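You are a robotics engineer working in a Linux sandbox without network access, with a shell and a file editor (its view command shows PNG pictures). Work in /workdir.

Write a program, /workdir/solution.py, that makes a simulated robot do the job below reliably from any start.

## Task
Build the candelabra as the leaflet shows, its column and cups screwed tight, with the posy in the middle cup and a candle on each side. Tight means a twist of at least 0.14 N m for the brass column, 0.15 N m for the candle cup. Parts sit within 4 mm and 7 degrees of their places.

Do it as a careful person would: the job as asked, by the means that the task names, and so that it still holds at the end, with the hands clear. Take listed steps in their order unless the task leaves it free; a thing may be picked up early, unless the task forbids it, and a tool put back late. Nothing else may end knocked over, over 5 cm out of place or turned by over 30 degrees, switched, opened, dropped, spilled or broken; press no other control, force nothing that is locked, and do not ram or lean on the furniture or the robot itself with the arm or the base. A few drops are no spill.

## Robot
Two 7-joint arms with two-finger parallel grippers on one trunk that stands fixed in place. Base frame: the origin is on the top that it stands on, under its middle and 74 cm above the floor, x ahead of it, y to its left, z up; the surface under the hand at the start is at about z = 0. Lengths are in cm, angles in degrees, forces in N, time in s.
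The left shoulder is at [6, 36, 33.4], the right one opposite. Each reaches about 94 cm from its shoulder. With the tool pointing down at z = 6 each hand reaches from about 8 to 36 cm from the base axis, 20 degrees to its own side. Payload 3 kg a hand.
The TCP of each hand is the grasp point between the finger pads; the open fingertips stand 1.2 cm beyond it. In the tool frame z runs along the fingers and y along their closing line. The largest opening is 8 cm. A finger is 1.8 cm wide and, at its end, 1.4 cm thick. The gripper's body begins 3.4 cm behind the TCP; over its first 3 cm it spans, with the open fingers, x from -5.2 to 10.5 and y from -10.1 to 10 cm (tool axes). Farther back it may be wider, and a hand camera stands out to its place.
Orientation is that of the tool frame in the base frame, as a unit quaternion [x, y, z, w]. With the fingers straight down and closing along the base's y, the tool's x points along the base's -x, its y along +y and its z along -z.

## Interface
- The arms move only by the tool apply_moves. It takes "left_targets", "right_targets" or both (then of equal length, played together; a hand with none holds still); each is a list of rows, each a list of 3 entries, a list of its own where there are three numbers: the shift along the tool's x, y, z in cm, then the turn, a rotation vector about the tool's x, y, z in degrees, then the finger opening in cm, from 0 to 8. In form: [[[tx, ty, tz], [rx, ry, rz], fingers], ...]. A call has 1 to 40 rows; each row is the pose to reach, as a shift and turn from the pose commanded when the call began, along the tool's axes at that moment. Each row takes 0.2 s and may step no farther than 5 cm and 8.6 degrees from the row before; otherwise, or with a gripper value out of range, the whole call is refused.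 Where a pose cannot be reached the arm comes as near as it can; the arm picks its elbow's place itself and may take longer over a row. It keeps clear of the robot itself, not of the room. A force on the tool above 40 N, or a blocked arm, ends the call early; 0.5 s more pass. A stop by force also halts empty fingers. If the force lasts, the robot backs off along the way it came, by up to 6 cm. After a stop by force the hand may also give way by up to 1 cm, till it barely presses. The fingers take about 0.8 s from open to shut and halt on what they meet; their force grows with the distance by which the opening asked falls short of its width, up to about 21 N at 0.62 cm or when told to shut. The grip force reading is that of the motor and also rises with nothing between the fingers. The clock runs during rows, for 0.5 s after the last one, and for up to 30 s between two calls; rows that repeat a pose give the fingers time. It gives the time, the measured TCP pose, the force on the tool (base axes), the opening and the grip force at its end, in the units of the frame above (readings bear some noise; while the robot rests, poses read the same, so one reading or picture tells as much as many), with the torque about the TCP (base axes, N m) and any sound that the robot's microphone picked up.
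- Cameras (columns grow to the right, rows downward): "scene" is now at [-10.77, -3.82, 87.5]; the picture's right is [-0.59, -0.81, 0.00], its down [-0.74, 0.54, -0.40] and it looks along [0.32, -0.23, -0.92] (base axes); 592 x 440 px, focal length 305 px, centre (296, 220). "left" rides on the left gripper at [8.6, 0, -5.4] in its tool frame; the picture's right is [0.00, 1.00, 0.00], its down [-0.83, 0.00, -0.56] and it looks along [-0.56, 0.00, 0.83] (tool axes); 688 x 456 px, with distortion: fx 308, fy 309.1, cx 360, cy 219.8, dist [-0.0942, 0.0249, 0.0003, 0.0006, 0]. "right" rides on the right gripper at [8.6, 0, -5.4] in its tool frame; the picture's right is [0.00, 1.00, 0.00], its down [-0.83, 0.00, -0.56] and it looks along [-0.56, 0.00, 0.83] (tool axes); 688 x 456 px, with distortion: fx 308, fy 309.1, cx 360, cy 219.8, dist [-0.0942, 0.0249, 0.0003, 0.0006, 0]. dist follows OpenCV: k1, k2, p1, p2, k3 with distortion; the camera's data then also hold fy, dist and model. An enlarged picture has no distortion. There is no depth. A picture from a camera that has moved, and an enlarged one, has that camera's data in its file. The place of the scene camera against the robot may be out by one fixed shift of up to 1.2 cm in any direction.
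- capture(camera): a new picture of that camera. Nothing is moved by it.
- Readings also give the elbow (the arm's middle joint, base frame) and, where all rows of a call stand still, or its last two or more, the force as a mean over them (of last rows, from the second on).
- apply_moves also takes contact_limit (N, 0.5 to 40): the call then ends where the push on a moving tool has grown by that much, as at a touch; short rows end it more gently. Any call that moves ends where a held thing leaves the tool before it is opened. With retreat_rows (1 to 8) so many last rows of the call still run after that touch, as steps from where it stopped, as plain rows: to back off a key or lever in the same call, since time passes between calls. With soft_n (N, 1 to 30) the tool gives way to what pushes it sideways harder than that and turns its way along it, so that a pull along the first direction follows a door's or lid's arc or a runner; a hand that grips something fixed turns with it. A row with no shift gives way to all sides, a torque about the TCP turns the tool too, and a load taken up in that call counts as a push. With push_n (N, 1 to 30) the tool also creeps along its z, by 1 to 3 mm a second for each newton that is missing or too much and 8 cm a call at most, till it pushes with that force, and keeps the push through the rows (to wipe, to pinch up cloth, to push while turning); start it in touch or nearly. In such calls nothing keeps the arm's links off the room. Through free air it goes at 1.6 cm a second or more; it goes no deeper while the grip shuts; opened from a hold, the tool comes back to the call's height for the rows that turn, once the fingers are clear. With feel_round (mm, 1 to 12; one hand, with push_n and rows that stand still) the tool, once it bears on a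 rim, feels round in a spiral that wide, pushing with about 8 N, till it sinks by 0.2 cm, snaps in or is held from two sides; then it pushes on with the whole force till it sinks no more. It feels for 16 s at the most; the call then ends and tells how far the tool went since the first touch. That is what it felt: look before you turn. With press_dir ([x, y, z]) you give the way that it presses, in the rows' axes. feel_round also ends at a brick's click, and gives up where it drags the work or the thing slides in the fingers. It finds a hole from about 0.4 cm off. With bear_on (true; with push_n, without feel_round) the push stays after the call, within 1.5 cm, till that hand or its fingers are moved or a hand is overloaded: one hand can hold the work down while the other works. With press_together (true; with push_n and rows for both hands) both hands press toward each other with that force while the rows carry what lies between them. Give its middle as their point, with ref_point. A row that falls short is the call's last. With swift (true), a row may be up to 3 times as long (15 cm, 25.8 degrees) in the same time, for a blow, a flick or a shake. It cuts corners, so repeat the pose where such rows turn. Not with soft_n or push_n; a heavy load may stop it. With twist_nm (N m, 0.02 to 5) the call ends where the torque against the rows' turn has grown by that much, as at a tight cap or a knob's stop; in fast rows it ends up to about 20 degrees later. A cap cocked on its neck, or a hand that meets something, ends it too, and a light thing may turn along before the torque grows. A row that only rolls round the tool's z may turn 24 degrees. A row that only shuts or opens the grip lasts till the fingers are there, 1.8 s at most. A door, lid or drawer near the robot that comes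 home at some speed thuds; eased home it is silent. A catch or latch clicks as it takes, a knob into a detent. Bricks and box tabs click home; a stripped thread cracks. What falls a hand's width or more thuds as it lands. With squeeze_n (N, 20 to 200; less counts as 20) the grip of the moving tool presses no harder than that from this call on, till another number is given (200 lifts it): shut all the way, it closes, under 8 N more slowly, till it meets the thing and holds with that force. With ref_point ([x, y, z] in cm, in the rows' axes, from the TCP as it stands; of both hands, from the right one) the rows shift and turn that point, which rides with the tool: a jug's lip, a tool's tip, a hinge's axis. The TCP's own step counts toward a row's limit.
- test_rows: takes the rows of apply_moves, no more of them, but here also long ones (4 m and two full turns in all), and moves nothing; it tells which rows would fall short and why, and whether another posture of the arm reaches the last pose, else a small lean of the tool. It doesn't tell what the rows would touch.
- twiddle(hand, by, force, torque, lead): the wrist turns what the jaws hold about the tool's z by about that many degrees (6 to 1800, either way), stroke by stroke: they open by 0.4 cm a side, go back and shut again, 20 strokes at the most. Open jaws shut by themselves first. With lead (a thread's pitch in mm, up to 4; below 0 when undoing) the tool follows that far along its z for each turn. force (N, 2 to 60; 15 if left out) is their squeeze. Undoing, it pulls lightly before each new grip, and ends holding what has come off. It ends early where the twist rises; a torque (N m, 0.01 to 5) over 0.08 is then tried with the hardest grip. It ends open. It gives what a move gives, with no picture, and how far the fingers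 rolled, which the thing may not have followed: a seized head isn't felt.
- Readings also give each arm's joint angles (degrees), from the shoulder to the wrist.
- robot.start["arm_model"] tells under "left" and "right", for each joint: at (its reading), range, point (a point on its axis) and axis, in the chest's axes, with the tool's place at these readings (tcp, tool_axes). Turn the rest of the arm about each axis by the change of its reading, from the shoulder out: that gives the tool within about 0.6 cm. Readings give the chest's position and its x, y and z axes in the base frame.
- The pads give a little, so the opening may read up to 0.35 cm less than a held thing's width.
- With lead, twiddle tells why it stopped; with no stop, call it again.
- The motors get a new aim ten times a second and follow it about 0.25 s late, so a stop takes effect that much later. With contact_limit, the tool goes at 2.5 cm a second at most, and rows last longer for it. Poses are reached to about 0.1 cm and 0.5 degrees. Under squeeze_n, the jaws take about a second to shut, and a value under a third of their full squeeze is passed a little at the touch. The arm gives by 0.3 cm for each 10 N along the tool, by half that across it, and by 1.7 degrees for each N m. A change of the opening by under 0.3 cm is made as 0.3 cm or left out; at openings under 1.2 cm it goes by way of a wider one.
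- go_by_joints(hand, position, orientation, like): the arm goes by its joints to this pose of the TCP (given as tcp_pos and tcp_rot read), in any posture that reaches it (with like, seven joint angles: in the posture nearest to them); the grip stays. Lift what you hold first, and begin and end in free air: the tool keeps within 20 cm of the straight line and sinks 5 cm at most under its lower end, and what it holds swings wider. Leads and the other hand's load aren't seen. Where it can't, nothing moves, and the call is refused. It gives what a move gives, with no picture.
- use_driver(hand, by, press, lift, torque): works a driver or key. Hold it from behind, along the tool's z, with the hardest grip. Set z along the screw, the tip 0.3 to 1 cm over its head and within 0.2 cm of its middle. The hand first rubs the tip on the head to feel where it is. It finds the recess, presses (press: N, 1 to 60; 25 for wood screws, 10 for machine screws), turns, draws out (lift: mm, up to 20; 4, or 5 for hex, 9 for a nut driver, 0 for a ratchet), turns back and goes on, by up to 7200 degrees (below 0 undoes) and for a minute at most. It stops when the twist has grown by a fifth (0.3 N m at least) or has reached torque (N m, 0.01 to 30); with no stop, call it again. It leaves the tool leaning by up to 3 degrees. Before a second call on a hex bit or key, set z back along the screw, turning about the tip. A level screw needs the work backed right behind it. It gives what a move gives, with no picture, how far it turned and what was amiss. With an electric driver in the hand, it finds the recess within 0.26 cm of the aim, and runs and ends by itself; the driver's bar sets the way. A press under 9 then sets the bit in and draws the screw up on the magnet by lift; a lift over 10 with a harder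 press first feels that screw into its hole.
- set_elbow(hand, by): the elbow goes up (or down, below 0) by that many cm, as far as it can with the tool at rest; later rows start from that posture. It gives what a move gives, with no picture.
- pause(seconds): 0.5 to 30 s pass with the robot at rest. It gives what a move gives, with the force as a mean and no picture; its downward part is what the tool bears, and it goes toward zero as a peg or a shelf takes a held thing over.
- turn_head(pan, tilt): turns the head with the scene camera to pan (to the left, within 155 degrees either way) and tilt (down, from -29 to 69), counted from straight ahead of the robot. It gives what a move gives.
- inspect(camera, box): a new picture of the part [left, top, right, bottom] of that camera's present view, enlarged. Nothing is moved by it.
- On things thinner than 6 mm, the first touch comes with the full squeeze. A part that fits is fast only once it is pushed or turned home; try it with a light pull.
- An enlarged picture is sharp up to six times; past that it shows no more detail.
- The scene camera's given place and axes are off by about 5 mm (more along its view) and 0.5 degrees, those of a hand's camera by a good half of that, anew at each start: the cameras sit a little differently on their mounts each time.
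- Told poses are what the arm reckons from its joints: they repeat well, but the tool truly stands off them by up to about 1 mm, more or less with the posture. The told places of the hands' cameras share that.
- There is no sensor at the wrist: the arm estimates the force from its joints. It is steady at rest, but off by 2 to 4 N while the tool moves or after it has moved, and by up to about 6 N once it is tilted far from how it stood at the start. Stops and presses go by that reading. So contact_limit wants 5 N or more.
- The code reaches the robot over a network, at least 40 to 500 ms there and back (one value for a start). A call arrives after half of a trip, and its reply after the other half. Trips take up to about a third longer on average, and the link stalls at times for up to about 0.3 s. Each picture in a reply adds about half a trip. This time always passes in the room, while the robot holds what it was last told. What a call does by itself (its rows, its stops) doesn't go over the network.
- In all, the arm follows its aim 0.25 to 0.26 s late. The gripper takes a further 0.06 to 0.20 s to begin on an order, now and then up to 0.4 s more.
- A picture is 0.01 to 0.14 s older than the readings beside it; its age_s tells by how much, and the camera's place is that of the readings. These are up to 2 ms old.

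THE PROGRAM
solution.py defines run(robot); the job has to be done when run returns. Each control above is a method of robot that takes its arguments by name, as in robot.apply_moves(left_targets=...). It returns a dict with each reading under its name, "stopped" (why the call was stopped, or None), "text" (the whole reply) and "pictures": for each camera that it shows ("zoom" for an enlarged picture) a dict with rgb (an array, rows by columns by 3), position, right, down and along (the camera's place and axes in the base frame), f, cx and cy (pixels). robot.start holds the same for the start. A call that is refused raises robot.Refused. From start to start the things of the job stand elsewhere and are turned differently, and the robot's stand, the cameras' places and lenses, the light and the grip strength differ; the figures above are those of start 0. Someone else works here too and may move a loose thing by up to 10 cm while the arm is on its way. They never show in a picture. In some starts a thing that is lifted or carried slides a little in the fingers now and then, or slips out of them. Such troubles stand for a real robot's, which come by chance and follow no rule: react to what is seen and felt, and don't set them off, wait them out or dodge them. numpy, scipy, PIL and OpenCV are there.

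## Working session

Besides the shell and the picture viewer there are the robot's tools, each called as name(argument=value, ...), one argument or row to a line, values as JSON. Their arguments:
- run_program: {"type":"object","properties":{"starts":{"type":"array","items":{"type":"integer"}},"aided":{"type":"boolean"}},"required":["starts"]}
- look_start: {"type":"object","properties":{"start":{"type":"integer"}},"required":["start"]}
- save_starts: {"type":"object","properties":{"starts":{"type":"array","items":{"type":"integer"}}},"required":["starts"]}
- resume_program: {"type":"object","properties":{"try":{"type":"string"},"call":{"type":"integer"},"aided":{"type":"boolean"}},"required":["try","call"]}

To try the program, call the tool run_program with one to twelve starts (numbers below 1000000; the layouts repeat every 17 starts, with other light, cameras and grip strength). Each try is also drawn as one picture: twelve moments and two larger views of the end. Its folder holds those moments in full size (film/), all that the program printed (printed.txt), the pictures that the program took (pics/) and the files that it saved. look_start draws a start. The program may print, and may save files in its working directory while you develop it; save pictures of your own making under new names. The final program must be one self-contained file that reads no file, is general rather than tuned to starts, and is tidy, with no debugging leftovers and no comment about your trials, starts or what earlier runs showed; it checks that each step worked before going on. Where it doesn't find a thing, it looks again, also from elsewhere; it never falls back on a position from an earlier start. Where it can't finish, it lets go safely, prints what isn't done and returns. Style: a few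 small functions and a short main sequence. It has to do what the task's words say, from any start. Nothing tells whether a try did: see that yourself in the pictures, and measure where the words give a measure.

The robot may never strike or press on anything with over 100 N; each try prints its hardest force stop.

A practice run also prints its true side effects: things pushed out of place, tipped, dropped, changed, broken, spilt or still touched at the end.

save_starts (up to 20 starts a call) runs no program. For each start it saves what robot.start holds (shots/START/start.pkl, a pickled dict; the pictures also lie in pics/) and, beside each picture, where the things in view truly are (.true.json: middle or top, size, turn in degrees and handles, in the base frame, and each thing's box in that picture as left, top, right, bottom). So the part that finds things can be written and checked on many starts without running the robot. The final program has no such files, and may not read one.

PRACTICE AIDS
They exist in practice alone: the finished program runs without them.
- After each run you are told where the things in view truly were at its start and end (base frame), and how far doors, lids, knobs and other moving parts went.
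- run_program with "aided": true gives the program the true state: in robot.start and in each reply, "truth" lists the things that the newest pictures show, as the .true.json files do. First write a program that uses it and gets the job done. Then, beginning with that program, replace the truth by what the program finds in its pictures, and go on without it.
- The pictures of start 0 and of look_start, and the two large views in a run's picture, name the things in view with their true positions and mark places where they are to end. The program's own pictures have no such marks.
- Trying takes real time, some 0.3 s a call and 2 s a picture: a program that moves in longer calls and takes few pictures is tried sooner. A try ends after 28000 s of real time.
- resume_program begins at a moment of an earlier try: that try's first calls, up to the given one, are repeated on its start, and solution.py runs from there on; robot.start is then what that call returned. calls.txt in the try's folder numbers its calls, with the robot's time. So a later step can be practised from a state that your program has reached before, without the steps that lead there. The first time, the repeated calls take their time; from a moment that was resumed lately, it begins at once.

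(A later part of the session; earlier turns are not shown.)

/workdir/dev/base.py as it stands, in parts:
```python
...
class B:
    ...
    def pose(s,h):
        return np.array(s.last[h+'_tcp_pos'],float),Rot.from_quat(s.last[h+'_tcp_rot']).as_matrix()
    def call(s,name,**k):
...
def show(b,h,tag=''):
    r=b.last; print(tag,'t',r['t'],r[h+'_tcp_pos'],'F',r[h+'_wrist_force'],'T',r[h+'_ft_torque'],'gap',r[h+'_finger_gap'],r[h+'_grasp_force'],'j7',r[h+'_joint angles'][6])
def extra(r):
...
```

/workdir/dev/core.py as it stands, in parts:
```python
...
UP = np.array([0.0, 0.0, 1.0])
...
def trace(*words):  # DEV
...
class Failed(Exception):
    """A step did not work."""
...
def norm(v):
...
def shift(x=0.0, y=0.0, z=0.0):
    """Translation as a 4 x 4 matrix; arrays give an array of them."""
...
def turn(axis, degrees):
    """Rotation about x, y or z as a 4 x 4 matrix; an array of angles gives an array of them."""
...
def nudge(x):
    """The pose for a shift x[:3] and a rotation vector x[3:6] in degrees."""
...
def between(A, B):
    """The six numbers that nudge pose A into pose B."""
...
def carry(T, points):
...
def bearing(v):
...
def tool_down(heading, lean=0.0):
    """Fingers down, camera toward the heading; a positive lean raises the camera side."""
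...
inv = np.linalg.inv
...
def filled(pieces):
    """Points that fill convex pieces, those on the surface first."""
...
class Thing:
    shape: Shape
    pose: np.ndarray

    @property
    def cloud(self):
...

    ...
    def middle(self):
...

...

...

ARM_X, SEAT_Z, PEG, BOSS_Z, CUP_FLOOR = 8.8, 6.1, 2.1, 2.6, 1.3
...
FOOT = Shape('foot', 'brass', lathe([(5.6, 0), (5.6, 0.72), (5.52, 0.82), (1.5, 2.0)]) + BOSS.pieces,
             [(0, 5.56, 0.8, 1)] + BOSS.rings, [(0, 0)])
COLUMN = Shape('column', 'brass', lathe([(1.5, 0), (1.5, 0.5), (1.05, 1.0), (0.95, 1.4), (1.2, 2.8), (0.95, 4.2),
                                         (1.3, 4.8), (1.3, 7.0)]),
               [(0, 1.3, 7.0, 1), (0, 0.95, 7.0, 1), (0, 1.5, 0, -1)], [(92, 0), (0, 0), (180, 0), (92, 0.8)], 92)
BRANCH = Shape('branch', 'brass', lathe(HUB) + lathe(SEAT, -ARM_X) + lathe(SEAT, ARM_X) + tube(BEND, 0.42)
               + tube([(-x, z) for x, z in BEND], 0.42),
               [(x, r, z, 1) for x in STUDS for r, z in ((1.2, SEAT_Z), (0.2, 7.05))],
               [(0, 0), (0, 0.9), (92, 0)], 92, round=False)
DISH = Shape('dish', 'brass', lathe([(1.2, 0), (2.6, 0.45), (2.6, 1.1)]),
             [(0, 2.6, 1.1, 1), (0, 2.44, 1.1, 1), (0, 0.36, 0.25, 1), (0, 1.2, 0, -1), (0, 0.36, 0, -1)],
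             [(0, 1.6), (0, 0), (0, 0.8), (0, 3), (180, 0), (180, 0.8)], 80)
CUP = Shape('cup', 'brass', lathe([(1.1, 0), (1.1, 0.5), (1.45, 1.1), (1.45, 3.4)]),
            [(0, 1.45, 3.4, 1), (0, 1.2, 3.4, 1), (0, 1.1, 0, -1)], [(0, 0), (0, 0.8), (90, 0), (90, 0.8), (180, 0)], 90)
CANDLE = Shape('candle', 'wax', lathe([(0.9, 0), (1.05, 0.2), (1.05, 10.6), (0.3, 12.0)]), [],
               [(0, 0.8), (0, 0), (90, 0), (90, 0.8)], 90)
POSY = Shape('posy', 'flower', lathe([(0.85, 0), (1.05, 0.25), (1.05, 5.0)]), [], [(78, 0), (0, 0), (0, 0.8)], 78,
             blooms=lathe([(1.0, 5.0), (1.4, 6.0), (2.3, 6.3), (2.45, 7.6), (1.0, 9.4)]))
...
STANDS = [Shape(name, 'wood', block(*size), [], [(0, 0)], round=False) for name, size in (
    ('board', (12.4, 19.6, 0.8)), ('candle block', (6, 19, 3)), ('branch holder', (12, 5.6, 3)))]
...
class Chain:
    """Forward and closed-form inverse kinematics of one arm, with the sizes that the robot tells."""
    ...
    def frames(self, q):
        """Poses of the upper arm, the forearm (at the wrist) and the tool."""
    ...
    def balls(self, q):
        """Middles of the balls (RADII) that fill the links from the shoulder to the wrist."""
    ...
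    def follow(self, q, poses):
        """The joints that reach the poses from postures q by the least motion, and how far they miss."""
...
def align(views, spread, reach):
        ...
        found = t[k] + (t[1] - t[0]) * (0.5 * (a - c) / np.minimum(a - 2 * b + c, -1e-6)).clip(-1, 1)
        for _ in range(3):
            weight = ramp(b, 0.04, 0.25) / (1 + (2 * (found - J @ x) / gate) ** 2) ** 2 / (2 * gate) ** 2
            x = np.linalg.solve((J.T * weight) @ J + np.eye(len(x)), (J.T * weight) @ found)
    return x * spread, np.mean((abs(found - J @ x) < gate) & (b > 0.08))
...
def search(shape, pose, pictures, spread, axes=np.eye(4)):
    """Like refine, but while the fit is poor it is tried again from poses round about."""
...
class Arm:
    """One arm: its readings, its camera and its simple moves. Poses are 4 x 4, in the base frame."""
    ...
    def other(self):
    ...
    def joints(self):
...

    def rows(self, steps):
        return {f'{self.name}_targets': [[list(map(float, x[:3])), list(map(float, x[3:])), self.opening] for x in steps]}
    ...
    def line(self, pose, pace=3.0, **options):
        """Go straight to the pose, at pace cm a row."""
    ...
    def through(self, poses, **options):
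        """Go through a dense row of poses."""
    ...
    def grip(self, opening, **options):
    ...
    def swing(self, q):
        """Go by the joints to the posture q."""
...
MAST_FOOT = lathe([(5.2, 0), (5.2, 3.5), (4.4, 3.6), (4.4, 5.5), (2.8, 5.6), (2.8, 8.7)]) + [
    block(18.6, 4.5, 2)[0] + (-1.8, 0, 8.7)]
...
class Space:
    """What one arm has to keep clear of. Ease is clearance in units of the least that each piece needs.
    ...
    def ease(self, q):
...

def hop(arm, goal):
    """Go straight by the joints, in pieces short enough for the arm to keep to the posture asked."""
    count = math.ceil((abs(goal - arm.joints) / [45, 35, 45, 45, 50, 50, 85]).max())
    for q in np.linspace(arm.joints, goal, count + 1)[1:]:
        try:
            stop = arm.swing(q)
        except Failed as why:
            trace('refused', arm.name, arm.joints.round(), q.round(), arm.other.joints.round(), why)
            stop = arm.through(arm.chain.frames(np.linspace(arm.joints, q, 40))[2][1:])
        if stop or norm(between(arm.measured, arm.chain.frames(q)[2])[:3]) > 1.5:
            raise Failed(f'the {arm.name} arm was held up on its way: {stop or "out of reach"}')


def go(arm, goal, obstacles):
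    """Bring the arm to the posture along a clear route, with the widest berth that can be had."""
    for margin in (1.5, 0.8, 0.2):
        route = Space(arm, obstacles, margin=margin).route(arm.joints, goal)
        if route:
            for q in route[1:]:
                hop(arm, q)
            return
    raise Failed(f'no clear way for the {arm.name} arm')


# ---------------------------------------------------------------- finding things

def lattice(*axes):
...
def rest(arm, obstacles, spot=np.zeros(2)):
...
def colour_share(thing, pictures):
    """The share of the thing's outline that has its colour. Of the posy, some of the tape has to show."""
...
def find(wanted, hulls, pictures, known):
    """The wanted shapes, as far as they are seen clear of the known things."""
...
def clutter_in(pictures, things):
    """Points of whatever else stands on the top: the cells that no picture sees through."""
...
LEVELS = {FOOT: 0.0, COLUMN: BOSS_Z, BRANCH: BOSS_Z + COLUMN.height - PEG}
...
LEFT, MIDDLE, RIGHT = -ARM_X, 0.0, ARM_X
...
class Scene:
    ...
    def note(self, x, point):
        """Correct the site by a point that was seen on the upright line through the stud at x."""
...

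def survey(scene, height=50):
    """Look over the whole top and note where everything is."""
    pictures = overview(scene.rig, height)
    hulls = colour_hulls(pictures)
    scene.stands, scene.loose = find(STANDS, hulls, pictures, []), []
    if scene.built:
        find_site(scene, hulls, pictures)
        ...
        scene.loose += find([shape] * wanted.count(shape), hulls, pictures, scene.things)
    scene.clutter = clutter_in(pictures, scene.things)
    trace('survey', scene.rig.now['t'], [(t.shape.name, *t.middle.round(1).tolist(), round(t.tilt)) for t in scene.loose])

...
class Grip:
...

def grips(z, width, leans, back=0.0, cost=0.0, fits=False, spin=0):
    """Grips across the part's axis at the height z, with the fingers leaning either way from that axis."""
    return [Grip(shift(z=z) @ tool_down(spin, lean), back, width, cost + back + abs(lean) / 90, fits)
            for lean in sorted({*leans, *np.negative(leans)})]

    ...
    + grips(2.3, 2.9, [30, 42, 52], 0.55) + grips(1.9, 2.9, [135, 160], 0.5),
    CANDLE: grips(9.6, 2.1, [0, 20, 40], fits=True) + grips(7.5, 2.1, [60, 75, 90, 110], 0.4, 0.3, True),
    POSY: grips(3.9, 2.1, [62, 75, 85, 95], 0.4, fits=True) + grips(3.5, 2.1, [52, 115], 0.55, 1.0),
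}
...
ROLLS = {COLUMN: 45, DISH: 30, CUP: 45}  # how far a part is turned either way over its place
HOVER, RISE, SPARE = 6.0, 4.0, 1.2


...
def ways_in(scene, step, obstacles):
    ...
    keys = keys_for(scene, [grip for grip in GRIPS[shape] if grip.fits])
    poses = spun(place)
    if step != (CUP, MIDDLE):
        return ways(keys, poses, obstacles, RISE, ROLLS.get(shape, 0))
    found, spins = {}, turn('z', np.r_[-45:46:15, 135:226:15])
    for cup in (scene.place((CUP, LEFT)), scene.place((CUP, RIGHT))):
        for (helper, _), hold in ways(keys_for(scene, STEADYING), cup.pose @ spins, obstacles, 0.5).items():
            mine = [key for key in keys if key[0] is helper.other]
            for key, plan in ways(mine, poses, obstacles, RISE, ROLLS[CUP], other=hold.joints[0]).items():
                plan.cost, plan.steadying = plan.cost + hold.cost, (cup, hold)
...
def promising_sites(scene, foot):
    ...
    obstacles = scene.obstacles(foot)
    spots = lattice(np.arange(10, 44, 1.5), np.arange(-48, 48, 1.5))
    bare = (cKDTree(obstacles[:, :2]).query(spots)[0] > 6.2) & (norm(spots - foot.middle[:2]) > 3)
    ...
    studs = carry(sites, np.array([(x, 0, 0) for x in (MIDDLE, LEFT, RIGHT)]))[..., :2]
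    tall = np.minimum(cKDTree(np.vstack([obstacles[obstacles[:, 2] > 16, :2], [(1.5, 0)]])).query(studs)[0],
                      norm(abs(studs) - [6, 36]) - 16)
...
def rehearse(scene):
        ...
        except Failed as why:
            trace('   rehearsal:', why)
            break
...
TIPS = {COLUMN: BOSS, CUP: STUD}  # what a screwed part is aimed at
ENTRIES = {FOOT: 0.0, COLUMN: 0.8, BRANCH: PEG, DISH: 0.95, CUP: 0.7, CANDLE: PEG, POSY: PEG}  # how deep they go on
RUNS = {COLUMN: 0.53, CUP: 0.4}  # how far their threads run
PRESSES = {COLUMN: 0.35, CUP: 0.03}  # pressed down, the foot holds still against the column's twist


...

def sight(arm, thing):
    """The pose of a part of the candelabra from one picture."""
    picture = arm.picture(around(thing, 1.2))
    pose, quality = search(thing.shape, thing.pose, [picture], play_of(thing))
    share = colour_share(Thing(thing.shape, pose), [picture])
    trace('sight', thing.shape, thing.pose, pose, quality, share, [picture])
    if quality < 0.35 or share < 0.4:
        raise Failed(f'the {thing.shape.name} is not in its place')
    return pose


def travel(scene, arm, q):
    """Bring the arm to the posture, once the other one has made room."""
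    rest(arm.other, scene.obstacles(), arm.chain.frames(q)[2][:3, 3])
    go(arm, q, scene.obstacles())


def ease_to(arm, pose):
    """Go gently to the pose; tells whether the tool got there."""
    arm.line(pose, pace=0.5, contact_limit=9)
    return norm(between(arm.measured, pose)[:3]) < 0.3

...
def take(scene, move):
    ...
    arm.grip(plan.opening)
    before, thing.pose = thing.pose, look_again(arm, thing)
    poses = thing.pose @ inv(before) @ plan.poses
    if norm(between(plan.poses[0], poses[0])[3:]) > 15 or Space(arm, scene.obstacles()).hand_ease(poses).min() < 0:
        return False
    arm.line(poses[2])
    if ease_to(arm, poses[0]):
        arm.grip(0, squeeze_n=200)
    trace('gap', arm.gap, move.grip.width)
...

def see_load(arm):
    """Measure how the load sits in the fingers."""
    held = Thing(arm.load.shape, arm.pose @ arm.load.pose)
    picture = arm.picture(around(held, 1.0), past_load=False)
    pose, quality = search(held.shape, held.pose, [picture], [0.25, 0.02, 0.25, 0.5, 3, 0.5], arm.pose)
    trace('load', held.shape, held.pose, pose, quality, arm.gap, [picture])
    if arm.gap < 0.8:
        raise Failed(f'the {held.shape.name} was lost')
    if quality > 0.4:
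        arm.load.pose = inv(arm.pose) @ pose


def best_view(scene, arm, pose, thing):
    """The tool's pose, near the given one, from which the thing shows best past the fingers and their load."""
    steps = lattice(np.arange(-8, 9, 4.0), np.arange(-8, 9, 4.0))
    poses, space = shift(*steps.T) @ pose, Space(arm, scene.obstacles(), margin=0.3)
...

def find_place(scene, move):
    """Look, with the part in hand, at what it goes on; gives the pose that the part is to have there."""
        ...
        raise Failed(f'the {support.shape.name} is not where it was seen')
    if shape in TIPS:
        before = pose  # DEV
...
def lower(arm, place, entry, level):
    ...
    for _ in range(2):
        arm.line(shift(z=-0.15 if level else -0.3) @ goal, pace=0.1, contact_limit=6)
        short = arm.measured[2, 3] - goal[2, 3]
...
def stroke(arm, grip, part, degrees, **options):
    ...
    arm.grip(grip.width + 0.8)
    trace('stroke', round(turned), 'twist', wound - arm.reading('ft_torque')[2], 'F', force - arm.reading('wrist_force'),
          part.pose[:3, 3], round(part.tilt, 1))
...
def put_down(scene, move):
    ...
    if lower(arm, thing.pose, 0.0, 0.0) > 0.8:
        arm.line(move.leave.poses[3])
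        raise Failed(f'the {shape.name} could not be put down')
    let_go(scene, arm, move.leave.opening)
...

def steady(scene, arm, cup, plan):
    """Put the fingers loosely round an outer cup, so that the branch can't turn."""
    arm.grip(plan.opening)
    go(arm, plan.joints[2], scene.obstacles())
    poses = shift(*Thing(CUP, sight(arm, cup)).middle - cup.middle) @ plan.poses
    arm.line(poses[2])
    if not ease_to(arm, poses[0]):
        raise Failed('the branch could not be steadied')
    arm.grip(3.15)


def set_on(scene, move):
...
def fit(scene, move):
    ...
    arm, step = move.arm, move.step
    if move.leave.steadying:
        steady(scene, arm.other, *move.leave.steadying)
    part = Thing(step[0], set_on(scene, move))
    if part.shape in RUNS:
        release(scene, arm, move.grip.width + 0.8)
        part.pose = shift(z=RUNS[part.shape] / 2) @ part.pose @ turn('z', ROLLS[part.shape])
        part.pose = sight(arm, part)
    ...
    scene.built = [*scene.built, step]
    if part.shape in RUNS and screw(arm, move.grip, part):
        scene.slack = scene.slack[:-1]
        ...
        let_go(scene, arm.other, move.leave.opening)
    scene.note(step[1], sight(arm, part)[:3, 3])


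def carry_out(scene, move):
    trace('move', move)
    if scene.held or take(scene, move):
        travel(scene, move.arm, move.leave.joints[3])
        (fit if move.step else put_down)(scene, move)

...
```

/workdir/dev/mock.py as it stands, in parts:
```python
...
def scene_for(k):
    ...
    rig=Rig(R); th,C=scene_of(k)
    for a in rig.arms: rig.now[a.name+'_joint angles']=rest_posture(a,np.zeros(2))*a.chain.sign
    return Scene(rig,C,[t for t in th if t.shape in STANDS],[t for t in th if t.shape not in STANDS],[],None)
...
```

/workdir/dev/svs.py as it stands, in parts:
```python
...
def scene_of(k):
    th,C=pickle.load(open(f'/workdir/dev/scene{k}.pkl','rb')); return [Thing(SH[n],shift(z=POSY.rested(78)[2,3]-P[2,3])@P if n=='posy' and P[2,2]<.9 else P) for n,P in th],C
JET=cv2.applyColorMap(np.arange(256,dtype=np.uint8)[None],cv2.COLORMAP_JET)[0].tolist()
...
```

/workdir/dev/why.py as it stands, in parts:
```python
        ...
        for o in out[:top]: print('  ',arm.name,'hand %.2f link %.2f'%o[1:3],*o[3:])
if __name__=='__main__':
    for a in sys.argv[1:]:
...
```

View /tmp/m.png

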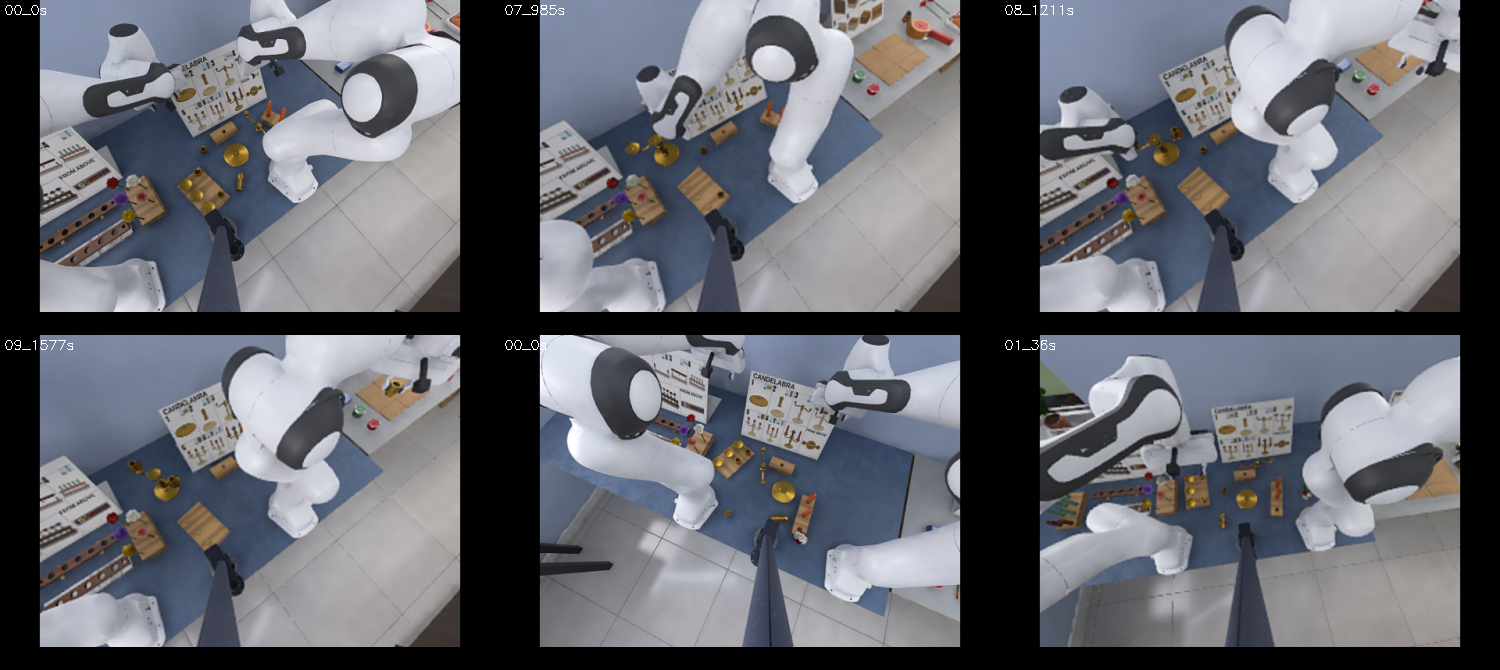

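```bash
cd /workdir && cat > /tmp/e2.py <<'E'
import sys; sys.path.insert(0,'/workdir/dev')
from sub import *
swap('src/f_plan.py','hop','''def hop(arm, goal):
    """Go straight by the joints, in short pieces; tells whether the arm kept to the postures asked."""
    count = math.ceil((abs(goal - arm.joints) / [45, 35, 45, 45, 50, 50, 85]).max())
    for q in np.linspace(arm.joints, goal, count + 1)[1:]:
        try:
            stop = arm.swing(q)
        except Failed as why:
            trace('refused', arm.name, arm.joints.round(), q.round(), arm.other.joints.round(), why)
            stop = arm.through(arm.chain.frames(np.linspace(arm.joints, q, 40))[2][1:], contact_limit=20)
        if stop and 'force' in stop:
            raise Failed(f'the {arm.name} arm met something on its way')
        if stop or abs(arm.joints - q).max() > 12 or not arm.is_at(arm.chain.frames(q)[2], 1.5):
            trace('astray', arm.name, (arm.joints - q).round(), stop)
            return False
    return True
''')
swap('src/f_plan.py','go','''def go(arm, goal, obstacles):
    """Bring the arm to the posture along a clear route with the widest berth; plan anew where it strays."""
    for attempt in range(6):
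        routes = (Space(arm, obstacles, margin=margin).route(arm.joints, goal) for margin in (1.5, 0.7, 0.1))
        route = next(filter(None, routes), None)
        if route and all(hop(arm, q) for q in route[1:]):
            return
        if (attempt or not route) and arm.is_at(arm.chain.frames(goal)[2], 0.5):
            return
        if not route:
            break
    raise Failed(f'no clear way for the {arm.name} arm')
''')
sub('src/e_move.py',("    def rows(self, steps):",'''    def is_at(self, pose, within):
        lag = between(self.measured, pose)
        return norm(lag[:3]) < within and norm(lag[3:]) < 6

    def rows(self, steps):'''))
sub('src/i_scene.py',
("    scene.stands, scene.loose = find(STANDS, hulls, pictures, []), []\n","    known, scene.stands, scene.loose = scene.loose, find(STANDS, hulls, pictures, []), []\n"),
("    scene.clutter = clutter_in(pictures, scene.things)\n",'''    scene.loose = [next((old for old in known if old.close and same(old, thing)), thing) for thing in scene.loose]
    scene.clutter = clutter_in(pictures, scene.things)
'''),
("def survey(scene, height=50):",'''def same(a, b):
    """Whether two sightings are of one thing at one place, whichever way round."""
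    return a.shape is b.shape and norm(a.middle - b.middle) < 0.9 and abs(a.pose[:3, 2] @ b.pose[:3, 2]) > 0.98


def survey(scene, height):'''),
('"""Look over the whole top and note where everything is."""','"""Look over the whole top and note where everything is. A close look counts for more, while it still agrees."""'))
sub('src/b_shapes.py',("    shape: Shape\n    pose: np.ndarray\n","    shape: Shape\n    pose: np.ndarray\n    close: bool = False  # whether it was seen from close by\n"))
sub('src/j_grips.py',
('''def grips(z, width, leans, back=0.0, cost=0.0, fits=False, spin=0):
    """Grips across the part's axis at the height z, with the fingers leaning either way from that axis."""
    return [Grip(shift(z=z) @ tool_down(spin, lean), back, width, cost + back + abs(lean) / 90, fits)
''','''def grips(z, width, leans, back=0.0, cost=0.0, fits=False, spin=0, blind=0.0):
    """Grips across the part's axis at the height z, with the fingers leaning either way from that axis.

    blind: the cost of having the camera above the part, from where its lower end is hidden.
    """
    return [Grip(shift(z=z) @ tool_down(spin, lean), back, width, cost + back + abs(lean) / 90 + blind * (lean > 0), fits)
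'''),
("    CANDLE: grips(9.6, 2.1, [0, 20, 40], fits=True) + grips(7.5, 2.1, [60, 75, 90, 110], 0.4, 0.3, True),\n    POSY: grips(3.9, 2.1, [62, 75, 85, 95], 0.4, fits=True) +",
 "    CANDLE: grips(9.5, 2.1, [0, 20], 0, 0.4, True, blind=4) + grips(8.4, 2.1, [42], fits=True, blind=4)\n    + grips(7.5, 2.1, [60, 75, 90, 110], 0.4, 0.3, True, blind=1),\n    POSY: grips(3.9, 2.1, [62, 75, 85, 95], 0.4, fits=True, blind=4) +"),
("HOVER, RISE, SPARE = 6.0, 4.0, 1.2\n","ENTRIES = {FOOT: 0.0, COLUMN: 0.8, BRANCH: PEG, DISH: 0.95, CUP: 0.7, CANDLE: PEG, POSY: PEG}  # how deep they go on\nALONG = turn('z', np.r_[-30:31:15, 150:211:15])  # headings in which the fingers close across the branch\nHOVER, RISE, SPARE = 6.0, 3.1, 1.2\n"),
('''    poses = spun(place)
    if step != (CUP, MIDDLE):
        return ways(keys, poses, obstacles, RISE, ROLLS.get(shape, 0))
    found, spins = {}, turn('z', np.r_[-45:46:15, 135:226:15])
''','''    poses, rise = spun(place), RISE + ENTRIES[shape]
    if step != (CUP, MIDDLE):
        best = ways(keys, place.pose @ ALONG, obstacles, rise, ROLLS[CUP]) if shape is CUP else {}
        for plan in best.values():
            plan.cost -= 3
        return {**ways(keys, poses, obstacles, rise, ROLLS.get(shape, 0)), **best}
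    found, spins = {}, turn('z', np.r_[-45:46:15, 135:226:15])
'''),
("obstacles, RISE, ROLLS[CUP], other","obstacles, rise, ROLLS[CUP], other"),
("spots = lattice(np.arange(10, 44, 1.5), np.arange(-48, 48, 1.5))","spots = lattice(np.arange(10, 40, 1.5), np.arange(-48, 48, 1.5))"),
("[(1.5, 0)]","[(-1.5, 0)]"))
sub('src/k_work.py',
("ENTRIES = {FOOT: 0.0, COLUMN: 0.8, BRANCH: PEG, DISH: 0.95, CUP: 0.7, CANDLE: PEG, POSY: PEG}  # how deep they go on\n",""),
("PRESSES =","TURNS = {COLUMN: 1335, CUP: 1350}  # how many degrees they run freely after the first stroke\nNIP = 20\nPRESSES ="),
("    return norm(between(arm.measured, pose)[:3]) < 0.3","    return arm.is_at(pose, 0.3)"),
("    before, thing.pose = thing.pose, look_again(arm, thing)\n","    before, thing.close = thing.pose, False\n    thing.pose, thing.close = look_again(arm, thing), True\n"),
("        arm.line(poses[2])\n        raise Failed(f'the {thing.shape.name} could not be gripped')","        arm.line(poses[2])\n        thing.close = False\n        raise Failed(f'the {thing.shape.name} could not be gripped')"),
)
swap('src/k_work.py','sight','''def sight(arm, thing):
    """The pose of a part of the candelabra from a close picture, or else from a wider one."""
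    for wider in (1, 2.5):
        picture = arm.picture(around(thing, 1.2 * wider))
        pose, quality = search(thing.shape, thing.pose, [picture], play_of(thing, wider))
        share = colour_share(Thing(thing.shape, pose), [picture])
        trace('sight', thing.shape, thing.pose, pose, quality, share, [picture])
        if quality > 0.35 and share > 0.4:
            return pose
    raise Failed(f'the {thing.shape.name} is not in its place')
''')
swap('src/k_work.py','play_of','''def play_of(thing, wider):
    """How far a part of the candelabra may be out: the branch is loose in the column, and so is all that it bears."""
    return [0.3 * wider] * 2 + ([0.3, 2, 2, 0] if thing.middle[2] > LEVELS[BRANCH] else [0.15, 0.3, 0.3, 0])
''')
swap('src/k_work.py','travel','''def travel(scene, arm, q):
    """Bring the arm to the posture, once the other one has made room; it may have to make room for that first."""
    obstacles, spot = scene.obstacles(), arm.chain.frames(q)[2][:3, 3]
    try:
        rest(arm.other, obstacles, spot)
    except Failed:
        rest(arm, obstacles)
        rest(arm.other, obstacles, spot)
    go(arm, q, obstacles)
''')
swap('src/k_work.py','see_load','''def see_load(arm):
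    """Measure how the load sits in the fingers. The farther it seems to have slid, the better that has to show."""
    held, spread = Thing(arm.load.shape, arm.pose @ arm.load.pose), [0.25, 0.02, 0.25, 0.5, 3, 0.5]
    slides = [0, -0.8, -1.6, -2.4, 0.8] if held.shape in (COLUMN, CANDLE, POSY) else [0]
    picture = arm.picture(np.vstack([around(held, 1.0), held.cloud - max(slides) * 3 * UP]), past_load=False)
    if arm.gap < 0.8:
        raise Failed(f'the {held.shape.name} was lost')
    fits = [(refine if slide else search)(held.shape, held.pose @ shift(z=slide), [picture], spread, arm.pose)
            for slide in slides]
    slid = [norm(Thing(held.shape, pose).middle - held.middle) for pose, _ in fits]
    best = np.argmax([quality - 0.02 * far for (_, quality), far in zip(fits, slid)])
    trace('load', held.shape, held.pose, *fits[best], arm.gap, [picture])
    if fits[best][1] > 0.4 + 0.22 * min(slid[best], 1.2):
        arm.load.pose = inv(arm.pose) @ fits[best][0]
''')
s=open('src/k_work.py').read()
a=s.index("def find_place("); b=s.index("    if shape in TIPS:")
s=s[:a]+'''def hover(arm, place):
    """The tool's pose that has the load over the place."""
    return shift(z=RISE + ENTRIES[arm.load.shape]) @ place @ inv(arm.load.pose)


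def find_place(scene, move):
    """Look, with the part in hand, at what it goes on; gives the pose that the part is to have there."""
    arm, (shape, x) = move.arm, move.step
    place = move.leave.poses[0] @ inv(move.grip.pose)
    if shape is FOOT:
        return place
    support = scene.place((SUPPORTS[shape], x))
    for wider in (1, 2.5, 1):
        pictures = []
        for roll in sorted({ROLLS.get(shape, 0), -ROLLS.get(shape, 0)}):
            arm.line(best_view(scene, arm, hover(arm, place @ turn('z', roll)), support))
            pictures.append(arm.picture(around(support, 1.4 * wider)))
        pose, quality = search(support.shape, support.pose, pictures, play_of(support, wider))
        trace('support', support.shape, support.pose, pose, quality, 0, pictures)
        if quality > 0.58 and wider == 1:
            break
        if quality > 0.45 and wider > 1:
            support.pose = pose
    if quality < 0.42:
        raise Failed(f'the {support.shape.name} is not where it was seen')
'''+s[b:]
open('src/k_work.py','w').write(s)
sub('src/k_work.py',
("        arm.line(shift(z=-0.15 if level else -0.3) @ goal,","        arm.line(shift(z=-0.15 if level else -0.3 - 0.2 * entry) @ goal,"),
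("    trace('stroke', round(turned),","    trace('stroke', round(turned, 1),"))
swap('src/k_work.py','screw','''def screw(scene, arm, grip, part):
    """Run the part down in long strokes and nip it up in short ones; tells whether it got tight.

    The squeeze is such that the fingers slip at a twist somewhat over the one asked. Single readings of the twist are
    noisy, so they are summed. In the nips the fingers close across the branch, which keeps it from swinging away.
    """
    roll, run, total, felt = ROLLS[part.shape], TURNS[part.shape], 0.0, 0.0
    across = (bearing((inv(part.pose) @ scene.site)[:3, 0]) + roll + 90) % 180 - 90 - roll
    nip = turn('z', np.clip(across + NIP / 2, NIP - 2 * roll, 0))
    for _ in range(42):
        if run - total < NIP or felt > 0.12:
            turned, twist = stroke(arm, grip, Thing(part.shape, part.pose @ nip), NIP)
        else:
            turned, twist = stroke(arm, grip, part, min(2 * roll, run - total))
        total, felt = total + turned, max(felt + twist - 0.07, 0)
        if felt > 0.4 and total > 0.8 * run:
            return True
        part.pose = sight(arm, part)
    return False
''')
swap('src/k_work.py','steady','''def steady(scene, arm, cup, plan):
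    """Put the fingers loosely round an outer cup, so that the branch can't turn."""
    travel(scene, arm, plan.joints[2])
    arm.grip(plan.opening)
    poses = shift(*Thing(CUP, sight(arm, cup)).middle - cup.middle) @ plan.poses
    arm.line(poses[2])
    if not ease_to(arm, poses[0]):
        arm.line(poses[2])
        raise Failed('the branch could not be steadied')
    arm.grip(3.15)
''')
sub('src/k_work.py',
('''    for _ in range(3):
        place = find_place(scene, move)
''','''    see_load(arm)
    for _ in range(3):
        place = find_place(scene, move)
'''),
("        arm.line(move.leave.poses[3])\n    raise Failed(f'the {shape.name} does not go","        arm.line(hover(arm, place))\n    raise Failed(f'the {shape.name} does not go"),
('''    if move.leave.steadying:
        steady(scene, arm.other, *move.leave.steadying)
    part =''','''    if move.leave.steadying:
        steady(scene, arm.other, *move.leave.steadying)
        go(arm, move.leave.joints[3], scene.obstacles())
    else:
        travel(scene, arm, move.leave.joints[3])
    part ='''),
("screw(arm, move.grip, part)","screw(scene, arm, move.grip, part)"),
('''    if move.leave.steadying:
        let_go(scene, arm.other, move.leave.opening)
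    scene.note(step[1], sight(arm, part)[:3, 3])
''','''    scene.note(step[1], sight(arm, part)[:3, 3])
    if move.leave.steadying:
        rest(arm, scene.obstacles())
        let_go(scene, arm.other, move.leave.opening)
'''),
("        travel(scene, move.arm, move.leave.joints[3])\n        (fit","        (fit"),
("    see_load(arm)\n    if lower(arm, thing.pose","    travel(scene, arm, move.leave.joints[3])\n    see_load(arm)\n    if lower(arm, thing.pose"))
E
python3 /tmp/e2.py && ./build && cat > dev/dry.py <<'E'
"kinematic rehearsal of the whole program on stored layouts: ./py dev/dry.py k... [-v]"
from mock import *
import core,collections
V='-v' in sys.argv
class Fake:
    class Refused(Exception): pass
    def __init__(s,sc): s.sc=sc; s.start=sc.rig.robot.start; s.t=0; s.n=collections.Counter(); s.worst=(9,); s.want=0; s.notes=[]
    def put(s,a,q,**k):
        T=a.chain.frames(q)[2]; s.n['calls']+=1
        return {a.name+'_joint angles':q*a.chain.sign,a.name+'_tcp_pos':T[:3,3],a.name+'_tcp_rot':Rotation.from_matrix(T[:3,:3]).as_quat(),'stopped':None,'text':'','t':s.t,**k}
    def watch(s,a,Q,what):
        sp=Space(a,s.sc.obstacles()); T=a.chain.frames(Q)[2]; k=slice(20,44) if what=='line' else slice(0,None)
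        room=min(sp.room(carry(T,sp.balls[k,:3]),sp.balls[k,3]).min(),sp.room(a.chain.balls(Q)[:,6:],Chain.RADII[6:]).min())
        sp.room=lambda m,r:np.full(m.shape[:-1],50.); sp.balls,sp.need=sp.balls[:44],sp.need[:44]; body=sp.ease(Q).min()*1.2
        if room<-.35 or body<.4: s.notes.append('%s %s room %.1f body %.1f'%(s.label,what,room,body))
    def go_by_joints(s,hand,position,orientation,like):
        a=s.sc.rig.arms[hand=='right']; q=np.array(like)*a.chain.sign; s.watch(a,np.linspace(a.joints,q,8),'swing'); s.t+=1.2+abs(q-a.joints).max()/50; s.n['swings']+=1
        return s.put(a,q)
    def apply_moves(s,left_targets=None,right_targets=None,**o):
        a=s.sc.rig.arms[left_targets is None]; q=a.joints; Q=[]; rows=left_targets or right_targets; last=np.zeros(6)
        assert len(rows)<=40
        for r in rows:
            x=np.r_[r[0],r[1]]; d=between(nudge(last),nudge(x)); last=x
            assert norm(d[:3])<=5 and (norm(d[3:])<=8.6 or norm(d[3:5])<.01 and abs(d[5])<=24),(d,s.label)
            q,m=a.chain.follow(q[None],(a.aim@nudge(x))[None]); q=q[0]; Q.append(q)
        if m[0]>.3: s.notes.append('%s miss %.1f'%(s.label,m[0]))
        s.t+=.6+.2*len(rows); s.watch(a,np.array(Q),'line')
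        return s.put(a,q,**{a.name+'_finger_gap':rows[-1][2] or s.want})
core.trace=lambda *w:print('     ',*w) if V and w[0] in('site','   rehearsal:','astray') else None
core.sight=core.look_again=lambda arm,thing:thing.pose
core.see_load=lambda arm:None
core.search=core.refine=lambda shape,pose,*a,**k:(pose,1.)
core.Arm.picture=lambda *a,**k:None
_stroke=core.stroke; _route=Space.route
def stroke(arm,grip,part,deg): _stroke(arm,grip,part,deg); return deg*(1 if deg==NIP else 5),.3*(deg==NIP)
core.stroke=stroke; core.checkpoint=lambda s:None
def rehearsal(k,sc=None):
    sc=sc or scene_for(k); R=sc.rig.robot=Fake(sc); t0=time.process_time(); out=[]; R.label=''
    def route(self,a,b):
        t=time.process_time(); r=_route(self,a,b); t=time.process_time()-t
        if t>2.5 or r is None and self.margin<.5: R.notes.append('%s route m%.1f %s %.0fs'%(R.label,self.margin,r and len(r),t))
        return r
    Space.route=route
    for a in sc.rig.arms: sc.rig.now.update(R.put(a,a.joints)); a.aim=a.measured
    try:
        if sc.site is None: choose_site(sc)
        out.append('site %s %.0f (%.0fs):'%(sc.site[:2,3].round(),bearing(sc.site[:,0]),time.process_time()-t0))
        for _ in range(30):
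            if not sc.due: break
            m=next_move(sc); R.want=m.grip.width; R.label=m.thing.shape.name
            out.append('%s%s%s%s'%(m.thing.shape.name[:3],m.arm.name[0].upper(),gname(m.grip).split()[1],'' if m.step else '*')+'!'*(m.grip.back==.65))
            carry_out(sc,m)
        R.label='end'; core.withdraw(sc)
    except Failed as why: out.append('FAILED: %s'%why)
    print(k,*out,'| t %.0f swings %d cpu %.0f'%(R.t,R.n['swings'],time.process_time()-t0))
    if R.notes: print('     ','; '.join(list(dict.fromkeys(R.notes))[:7]),flush=True)
if __name__=='__main__':
    for k in [int(x) for x in sys.argv[1:] if x!='-v']: rehearsal(k)
E
export OMP_NUM_THREADS=1 OPENBLAS_NUM_THREADS=1; (timeout 550 ./py dev/dry.py 0 3 > /tmp/d1.txt 2>&1 & timeout 550 ./py dev/dry.py 7 13 > /tmp/d2.txt 2>&1; wait); cat /tmp/d1.txt /tmp/d2.txt | cut -c1-600
```

```text
python3.13: can't open file '/workdir/dev/dry.py': [Errno 2] No such file or directory
python3.13: can't open file '/workdir/dev/dry.py': [Errno 2] No such file or directoryTraceback (most recent call last):
  File "/tmp/e2.py", line 3, in <module>
    swap('src/f_plan.py','hop','''def hop(arm, goal):
    ~~~~^^^^^^^^^^^^^^^^^^^^^^^^^^^^^^^^^^^^^^^^^^^^^
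        """Go straight by the joints, in short pieces; tells whether the arm kept to the postures asked."""
        ^^^^^^^^^^^^^^^^^^^^^^^^^^^^^^^^^^^^^^^^^^^^^^^^^^^^^^^^^^^^^^^^^^^^^^^^^^^^^^^^^^^^^^^^^^^^^^^^^^^
    ...<12 lines>...
        return True
        ^^^^^^^^^^^
    ''')
    ^^^^
  File "/workdir/dev/sub.py", line 11, in swap
    p='/workdir/src/'+p; s=open(p).read()
                           ~~~~^^^
FileNotFoundError: [Errno 2] No such file or directory: '/workdir/src/src/f_plan.py'
```

```bash
cd /workdir && cat dev/sub.py; grep -c "PEDESTAL" src/f_plan.py
```

```text
def sub(p,*pairs):
    p='/workdir/src/'+p if '/' not in p else p
    s=open(p).read()
    for a,b in pairs:
        assert s.count(a)==1,(p,a,s.count(a))
        s=s.replace(a,b)
    open(p,'w').write(s)
def swap(p,name,new):
    "replace a top-level def"
    import re
    p='/workdir/src/'+p; s=open(p).read()
    m=re.search(r'^def '+name+r'\(.*?(?=^\S|\Z)',s,re.S|re.M); assert m,name
    m=re.compile(r'^def '+name+r'\(.*?\n(?=\n\n\S|\Z)',re.S|re.M).search(s)
    open(p,'w').write(s[:m.start()]+new.strip('\n')+'\n'+s[m.end():] if new.strip() else s[:m.start()]+s[m.end()+2:])
2
```

```bash
cd /workdir && sed -i "s#p='/workdir/src/'+p; s=open#p='/workdir/src/'+p if '/' not in p else p; s=open#" dev/sub.py && python3 /tmp/e2.py; ./build; cat > dev/dry.py <<'E'
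"kinematic rehearsal of the whole program on stored layouts: ./py dev/dry.py k... [-v]"
from mock import *
import core,collections
V='-v' in sys.argv
class Fake:
    class Refused(Exception): pass
    def __init__(s,sc): s.sc=sc; s.start=sc.rig.robot.start; s.t=0; s.n=collections.Counter(); s.worst=(9,); s.want=0; s.notes=[]
    def put(s,a,q,**k):
        T=a.chain.frames(q)[2]; s.n['calls']+=1
        return {a.name+'_joint angles':q*a.chain.sign,a.name+'_tcp_pos':T[:3,3],a.name+'_tcp_rot':Rotation.from_matrix(T[:3,:3]).as_quat(),'stopped':None,'text':'','t':s.t,**k}
    def watch(s,a,Q,what):
        sp=Space(a,s.sc.obstacles()); T=a.chain.frames(Q)[2]; k=slice(20,44) if what=='line' else slice(0,None)
        room=min(sp.room(carry(T,sp.balls[k,:3]),sp.balls[k,3]).min(),sp.room(a.chain.balls(Q)[:,6:],Chain.RADII[6:]).min())
        sp.room=lambda m,r:np.full(m.shape[:-1],50.); sp.balls,sp.need=sp.balls[:44],sp.need[:44]; body=sp.ease(Q).min()*1.2
        if room<-.1 or body<.4: s.notes.append('%s %s room %.1f body %.1f'%(s.label,what,room,body))
    def go_by_joints(s,hand,position,orientation,like):
        a=s.sc.rig.arms[hand=='right']; q=np.array(like)*a.chain.sign; s.watch(a,np.linspace(a.joints,q,8),'swing'); s.t+=1.2+abs(q-a.joints).max()/50; s.n['swings']+=1
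        return s.put(a,q)
    def apply_moves(s,left_targets=None,right_targets=None,**o):
        a=s.sc.rig.arms[left_targets is None]; q=a.joints; Q=[]; rows=left_targets or right_targets; last=np.zeros(6)
        assert len(rows)<=40
        for r in rows:
            x=np.r_[r[0],r[1]]; d=between(nudge(last),nudge(x)); last=x
            assert norm(d[:3])<=5 and (norm(d[3:])<=8.6 or norm(d[3:5])<.01 and abs(d[5])<=24),(d,s.label)
            q,m=a.chain.follow(q[None],(a.aim@nudge(x))[None]); q=q[0]; Q.append(q)
        if m[0]>.3: s.notes.append('%s miss %.1f'%(s.label,m[0]))
        s.t+=.6+.2*len(rows); s.watch(a,np.array(Q),'line')
        return s.put(a,q,**{a.name+'_finger_gap':rows[-1][2] or s.want})
core.trace=lambda *w:print('     ',*w) if V and w[0] in('site','   rehearsal:','astray') else None
core.sight=core.look_again=lambda arm,thing:thing.pose
core.see_load=lambda arm:None
core.search=core.refine=lambda shape,pose,*a,**k:(pose,1.)
core.Arm.picture=lambda *a,**k:None
_stroke=core.stroke; _route=Space.route
def stroke(arm,grip,part,deg): _stroke(arm,grip,part,deg); return deg*(1 if deg==NIP else 5),.3*(deg==NIP)
core.stroke=stroke; core.checkpoint=lambda s:None
def rehearsal(k,sc=None):
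    sc=sc or scene_for(k); R=sc.rig.robot=Fake(sc); t0=time.process_time(); out=[]; R.label=''
    def route(self,a,b):
        t=time.process_time(); r=_route(self,a,b); t=time.process_time()-t
        if t>2.5 or r is None and self.margin<.5: R.notes.append('%s route m%.1f %s %.0fs'%(R.label,self.margin,r and len(r),t))
        return r
    Space.route=route
    for a in sc.rig.arms: sc.rig.now.update(R.put(a,a.joints)); a.aim=a.measured
    try:
        if sc.site is None: choose_site(sc)
        out.append('site %s %.0f (%.0fs):'%(sc.site[:2,3].round(),bearing(sc.site[:,0]),time.process_time()-t0))
        for _ in range(30):
            if not sc.due: break
            m=next_move(sc); R.want=m.grip.width; R.label=m.thing.shape.name
            out.append('%s%s%s%s'%(m.thing.shape.name[:3],m.arm.name[0].upper(),gname(m.grip).split()[1],'' if m.step else '*')+'!'*(m.grip.back==.65))
            carry_out(sc,m)
        R.label='end'; core.withdraw(sc)
    except Failed as why: out.append('FAILED: %s'%why)
    print(k,*out,'| t %.0f swings %d cpu %.0f'%(R.t,R.n['swings'],time.process_time()-t0),flush=True)
    if R.notes: print('     ','; '.join(list(dict.fromkeys(R.notes))[:7]),flush=True)
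if __name__=='__main__':
    for k in [int(x) for x in sys.argv[1:] if x!='-v']: rehearsal(k)
E
cat > dev/two <<'E'
#!/bin/bash
# dev/two "args1" "args2": two dry runs side by side
cd /workdir; export OMP_NUM_THREADS=1 OPENBLAS_NUM_THREADS=1
./py dev/dry.py $1 > /tmp/d1.txt 2>&1 & ./py dev/dry.py $2 > /tmp/d2.txt 2>&1; wait; cat /tmp/d1.txt /tmp/d2.txt | cut -c1-420
E
chmod +x dev/two; dev/two "0 3" "7 13"
```

```text
0 site [38. -4.] 75 (76s): fooL0 colL-90* colL75* colL0 braL-20 disL-15 disL-15 disL45 cupL0 cupL0 cupR-35*! cupL0 posR-62 canR-42 canR-42 | t 642 swings 136 cpu 191
3 site [24. -8.] 150 (95s): fooL0 colR-75* colR-52* colR0 braL0 disL15 disR0 disR-25 cupR0 cupR0 cupR-15* cupL0 posR-53*! posR-75 canR-42 canR-42 | t 696 swings 163 cpu 227
      posy route m1.5 5 4s
7 site [24.  0.] 165 (63s): colL-91*! colR75* colL0 braR0 disL15 disR0 disR0 cupR0 cupR0 cupL42* cupR0 posR56*! posR-62 canL0 canL-20 | t 808 swings 228 cpu 198
      column route m0.1 None 2s; dish route m0.1 None 2s; dish route m1.5 None 5s; cup line room -1.5 body 8.0; cup line room -1.7 body 8.0; cup line room -1.6 body 8.0; cup line room -1.4 body 8.0
13 site [25. -2.] 165 (61s): colL-52* colR0 braR-90* braR-65 disL15 disL35 disR-15 cupL0 cupL0 cupL52* cupL0 posL75 canL0 canR-20 | t 654 swings 147 cpu 157
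```

```bash
cd /workdir && python3 - <<'E'
s=open('dev/dry.py').read()
s=s.replace("""        if room<-.1 or body<.4: s.notes.append('%s %s room %.1f body %.1f'%(s.label,what,room,body))""",
"""        if room<-.1 or body<.4:
            import traceback; fs=[f.name for f in traceback.extract_stack()]; f=[n for n in fs if n not in('line','play','call','apply_moves','watch','through','grip','go_by_joints','swing')][-1]
            M=np.concatenate([carry(T,sp.balls[20:,:3]),a.chain.balls(Q)],1); d=sp.tree.query(M)[0]-np.r_[sp.balls[20:,3],Chain.RADII]; i=np.unravel_index(d.argmin(),d.shape)
            if not any(n.startswith('%s %s '%(s.label,f)) for n in s.notes): s.notes.append('%s %s %s room %.1f body %.1f ball %d at %s'%(s.label,f,a.name[0],room,body,i[1]+20,sp.tree.data[sp.tree.query(M[i])[1]].round()))""")
open('dev/dry.py','w').write(s)
E
dev/two "7 2 9 14 16 8 1" "4 5 6 10 11 15 12" 
```

```text
Still running in the background as job /tmp/bash_jobs.1000/ef3623e05ec1 (pid 7858).
```

```bash
cat /tmp/d1.txt /tmp/d2.txt | cut -c1-460
```

```text
7 site [24.  0.] 165 (66s): colL-91*! colR75* colL0 braR0 disL15 disR0 disR0 cupR0 cupR0 cupL42* cupR0 posR56*! posR-62 canL0 canL-20 | t 808 swings 228 cpu 211
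      column route m0.1 None 2s; dish route m0.1 None 2s; dish route m1.5 None 5s; cup stroke r room -1.5 body 8.0 ball 50 at [ 39. -52.  28.]; cup release r room -1.5 body 8.0 ball 50 at [ 39. -52.  28.]; cup let_go r room -1.4 body 8.0 ball 50 at [ 39. -52.  28.]; cup hop r room -0.6 body 8.0 ball 50 at [ 39. -52.  28.]
2 site [20. -3.] 0 (67s): fooL10 colR110* colR-52* colR0 braR0 disL15 disL15 disR0 cupL0 cupR0 cupR0 posR80*! posR-62 canR-42 canR-42 | t 658 swings 144 cpu 164
      posy route m1.5 None 3s; posy route m1.5 5 6s
9 site [26.  3.] 30 (35s): fooR0 FAILED: no way to bring a column to its place | t 29 swings 8 cpu 44
14 site [26.  3.] 0 (68s): fooR0 colR-124*! colR-90* colR75* colR0 braR0 disR-15 disR-25 disL-35 cupR0 cupR0 cupL70* cupR0 posL104*! posL-75 canL-20 canL-42 | t 747 swings 170 cpu 195
      column route m1.5 None 4s; column route m0.7 4 4s; cup lower l room -0.2 body 8.0 ball 40 at [36. 26.  1.]; cup release l room -0.2 body 8.0 ball 40 at [36. 26.  1.]
16 site [15.  1.] 135 (54s): colL75* FAILED: no clear way for the left arm | t 0 swings 0 cpu 69
      column route m1.5 None 3s; column route m0.7 None 3s; column route m0.1 None 4s
8 site [17. -4.] 120 (49s): colR90* colL75* colR0 braL0 disL15 disL25 disL45 cupL0 cupR0 cupL0 posR107*! posR-85 canR-42 canR-42 | t 670 swings 157 cpu 140
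      posy route m1.5 None 5s; posy route m0.7 None 5s
1 site [10.  9.] 150 (7s): fooR-10 colR-52* colR0 braR20 disR15 disR0 disR15 cupR0 FAILED: no way to bring a cup to its place | t 333 swings 71 cpu 58
      foot route m1.5 None 5s; foot route m0.7 5 4s; column miss 12.8; column stroke r room -0.8 body 1.6 ball 39 at [19. 11. 14.]; column miss 4.7; column miss 8.1; column release r room -0.9 body 6.1 ball 39 at [19. 11. 14.]
4 site [14. -4.] 120 (57s): FAILED: no way to bring a foot to its place | t 0 swings 0 cpu 61
5 site [15. -6.] 15 (46s): colL-52* colL0 braR-90* braR65 disL-15 disL-15 disL45 cupL0 cupL0 cupL52* cupR0 posR-75 canL-20 canL-42 | t 668 swings 154 cpu 128
      dish route m1.5 5 4s
6 site [19.  3.] 165 (64s): fooR0 colR-52* colR0 braL-95 disL-25 disR-15 disR-25 cupR0 cupR0 cupL0 posR94*! posL-62 canL-42 canL-20 | t 663 swings 154 cpu 142
10 site [26.  2.] 45 (61s): fooR0 colR-52* colR0 braR0 disR0 disL15 disR-15 cupL0 cupR0 cupL52* cupR0 posR57*! posR-75 canL0 canR-42 | t 705 swings 171 cpu 164
      column route m1.5 5 3s; dish route m0.1 None 3s; dish route m1.5 None 5s
11 site [28.  4.] 45 (63s): fooR0 colR-90* colR-52* colR0 braR0 disR-15 disR-15 disR36*! disR0 cupR0 cupR0 cupR-30* cupR0 posL75 canL0 canL-42 | t 685 swings 151 cpu 167
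      dish route m0.1 None 2s; posy route m1.5 4 6s
15 site [24.  2.] 0 (40s): fooR0 colR75* colL0 braL20 disL15 disR15 disR-15 cupR0 cupR0 cupL0 posL63*! posL-62 canL-20 canL-42 | t 703 swings 178 cpu 115
      column route m0.1 None 2s; posy route m1.5 4 3s
12 site [22. -3.] 165 (44s): colR120* colR75* colR0 braR20 disR-15 disR-15 disR-15 cupR0 cupR0 cupL0 posL-95 canL-20 canL-20 | t 583 swings 117 cpu 105
      posy route m0.1 None 0s
```

```bash
cd /workdir && cat > /tmp/tm.py <<'E'
from mock import *
ims=[]
for k in map(int,sys.argv[1:]):
    sc=scene_for(k); im=topmap(sc.things,np.vstack([sc.clutter,filled(MAST_FOOT)]),5)[:, 100:800].copy(); cv2.putText(im,str(k),(5,30),0,1,(255,255,255),2); ims.append(im)
cv2.imwrite('/tmp/m.png',np.vstack([np.hstack(ims[i:i+2]) for i in range(0,len(ims),2)]))
E
./py /tmp/tm.py 1 4 9 16 7 14 6 15
```

```text
(no output)
```

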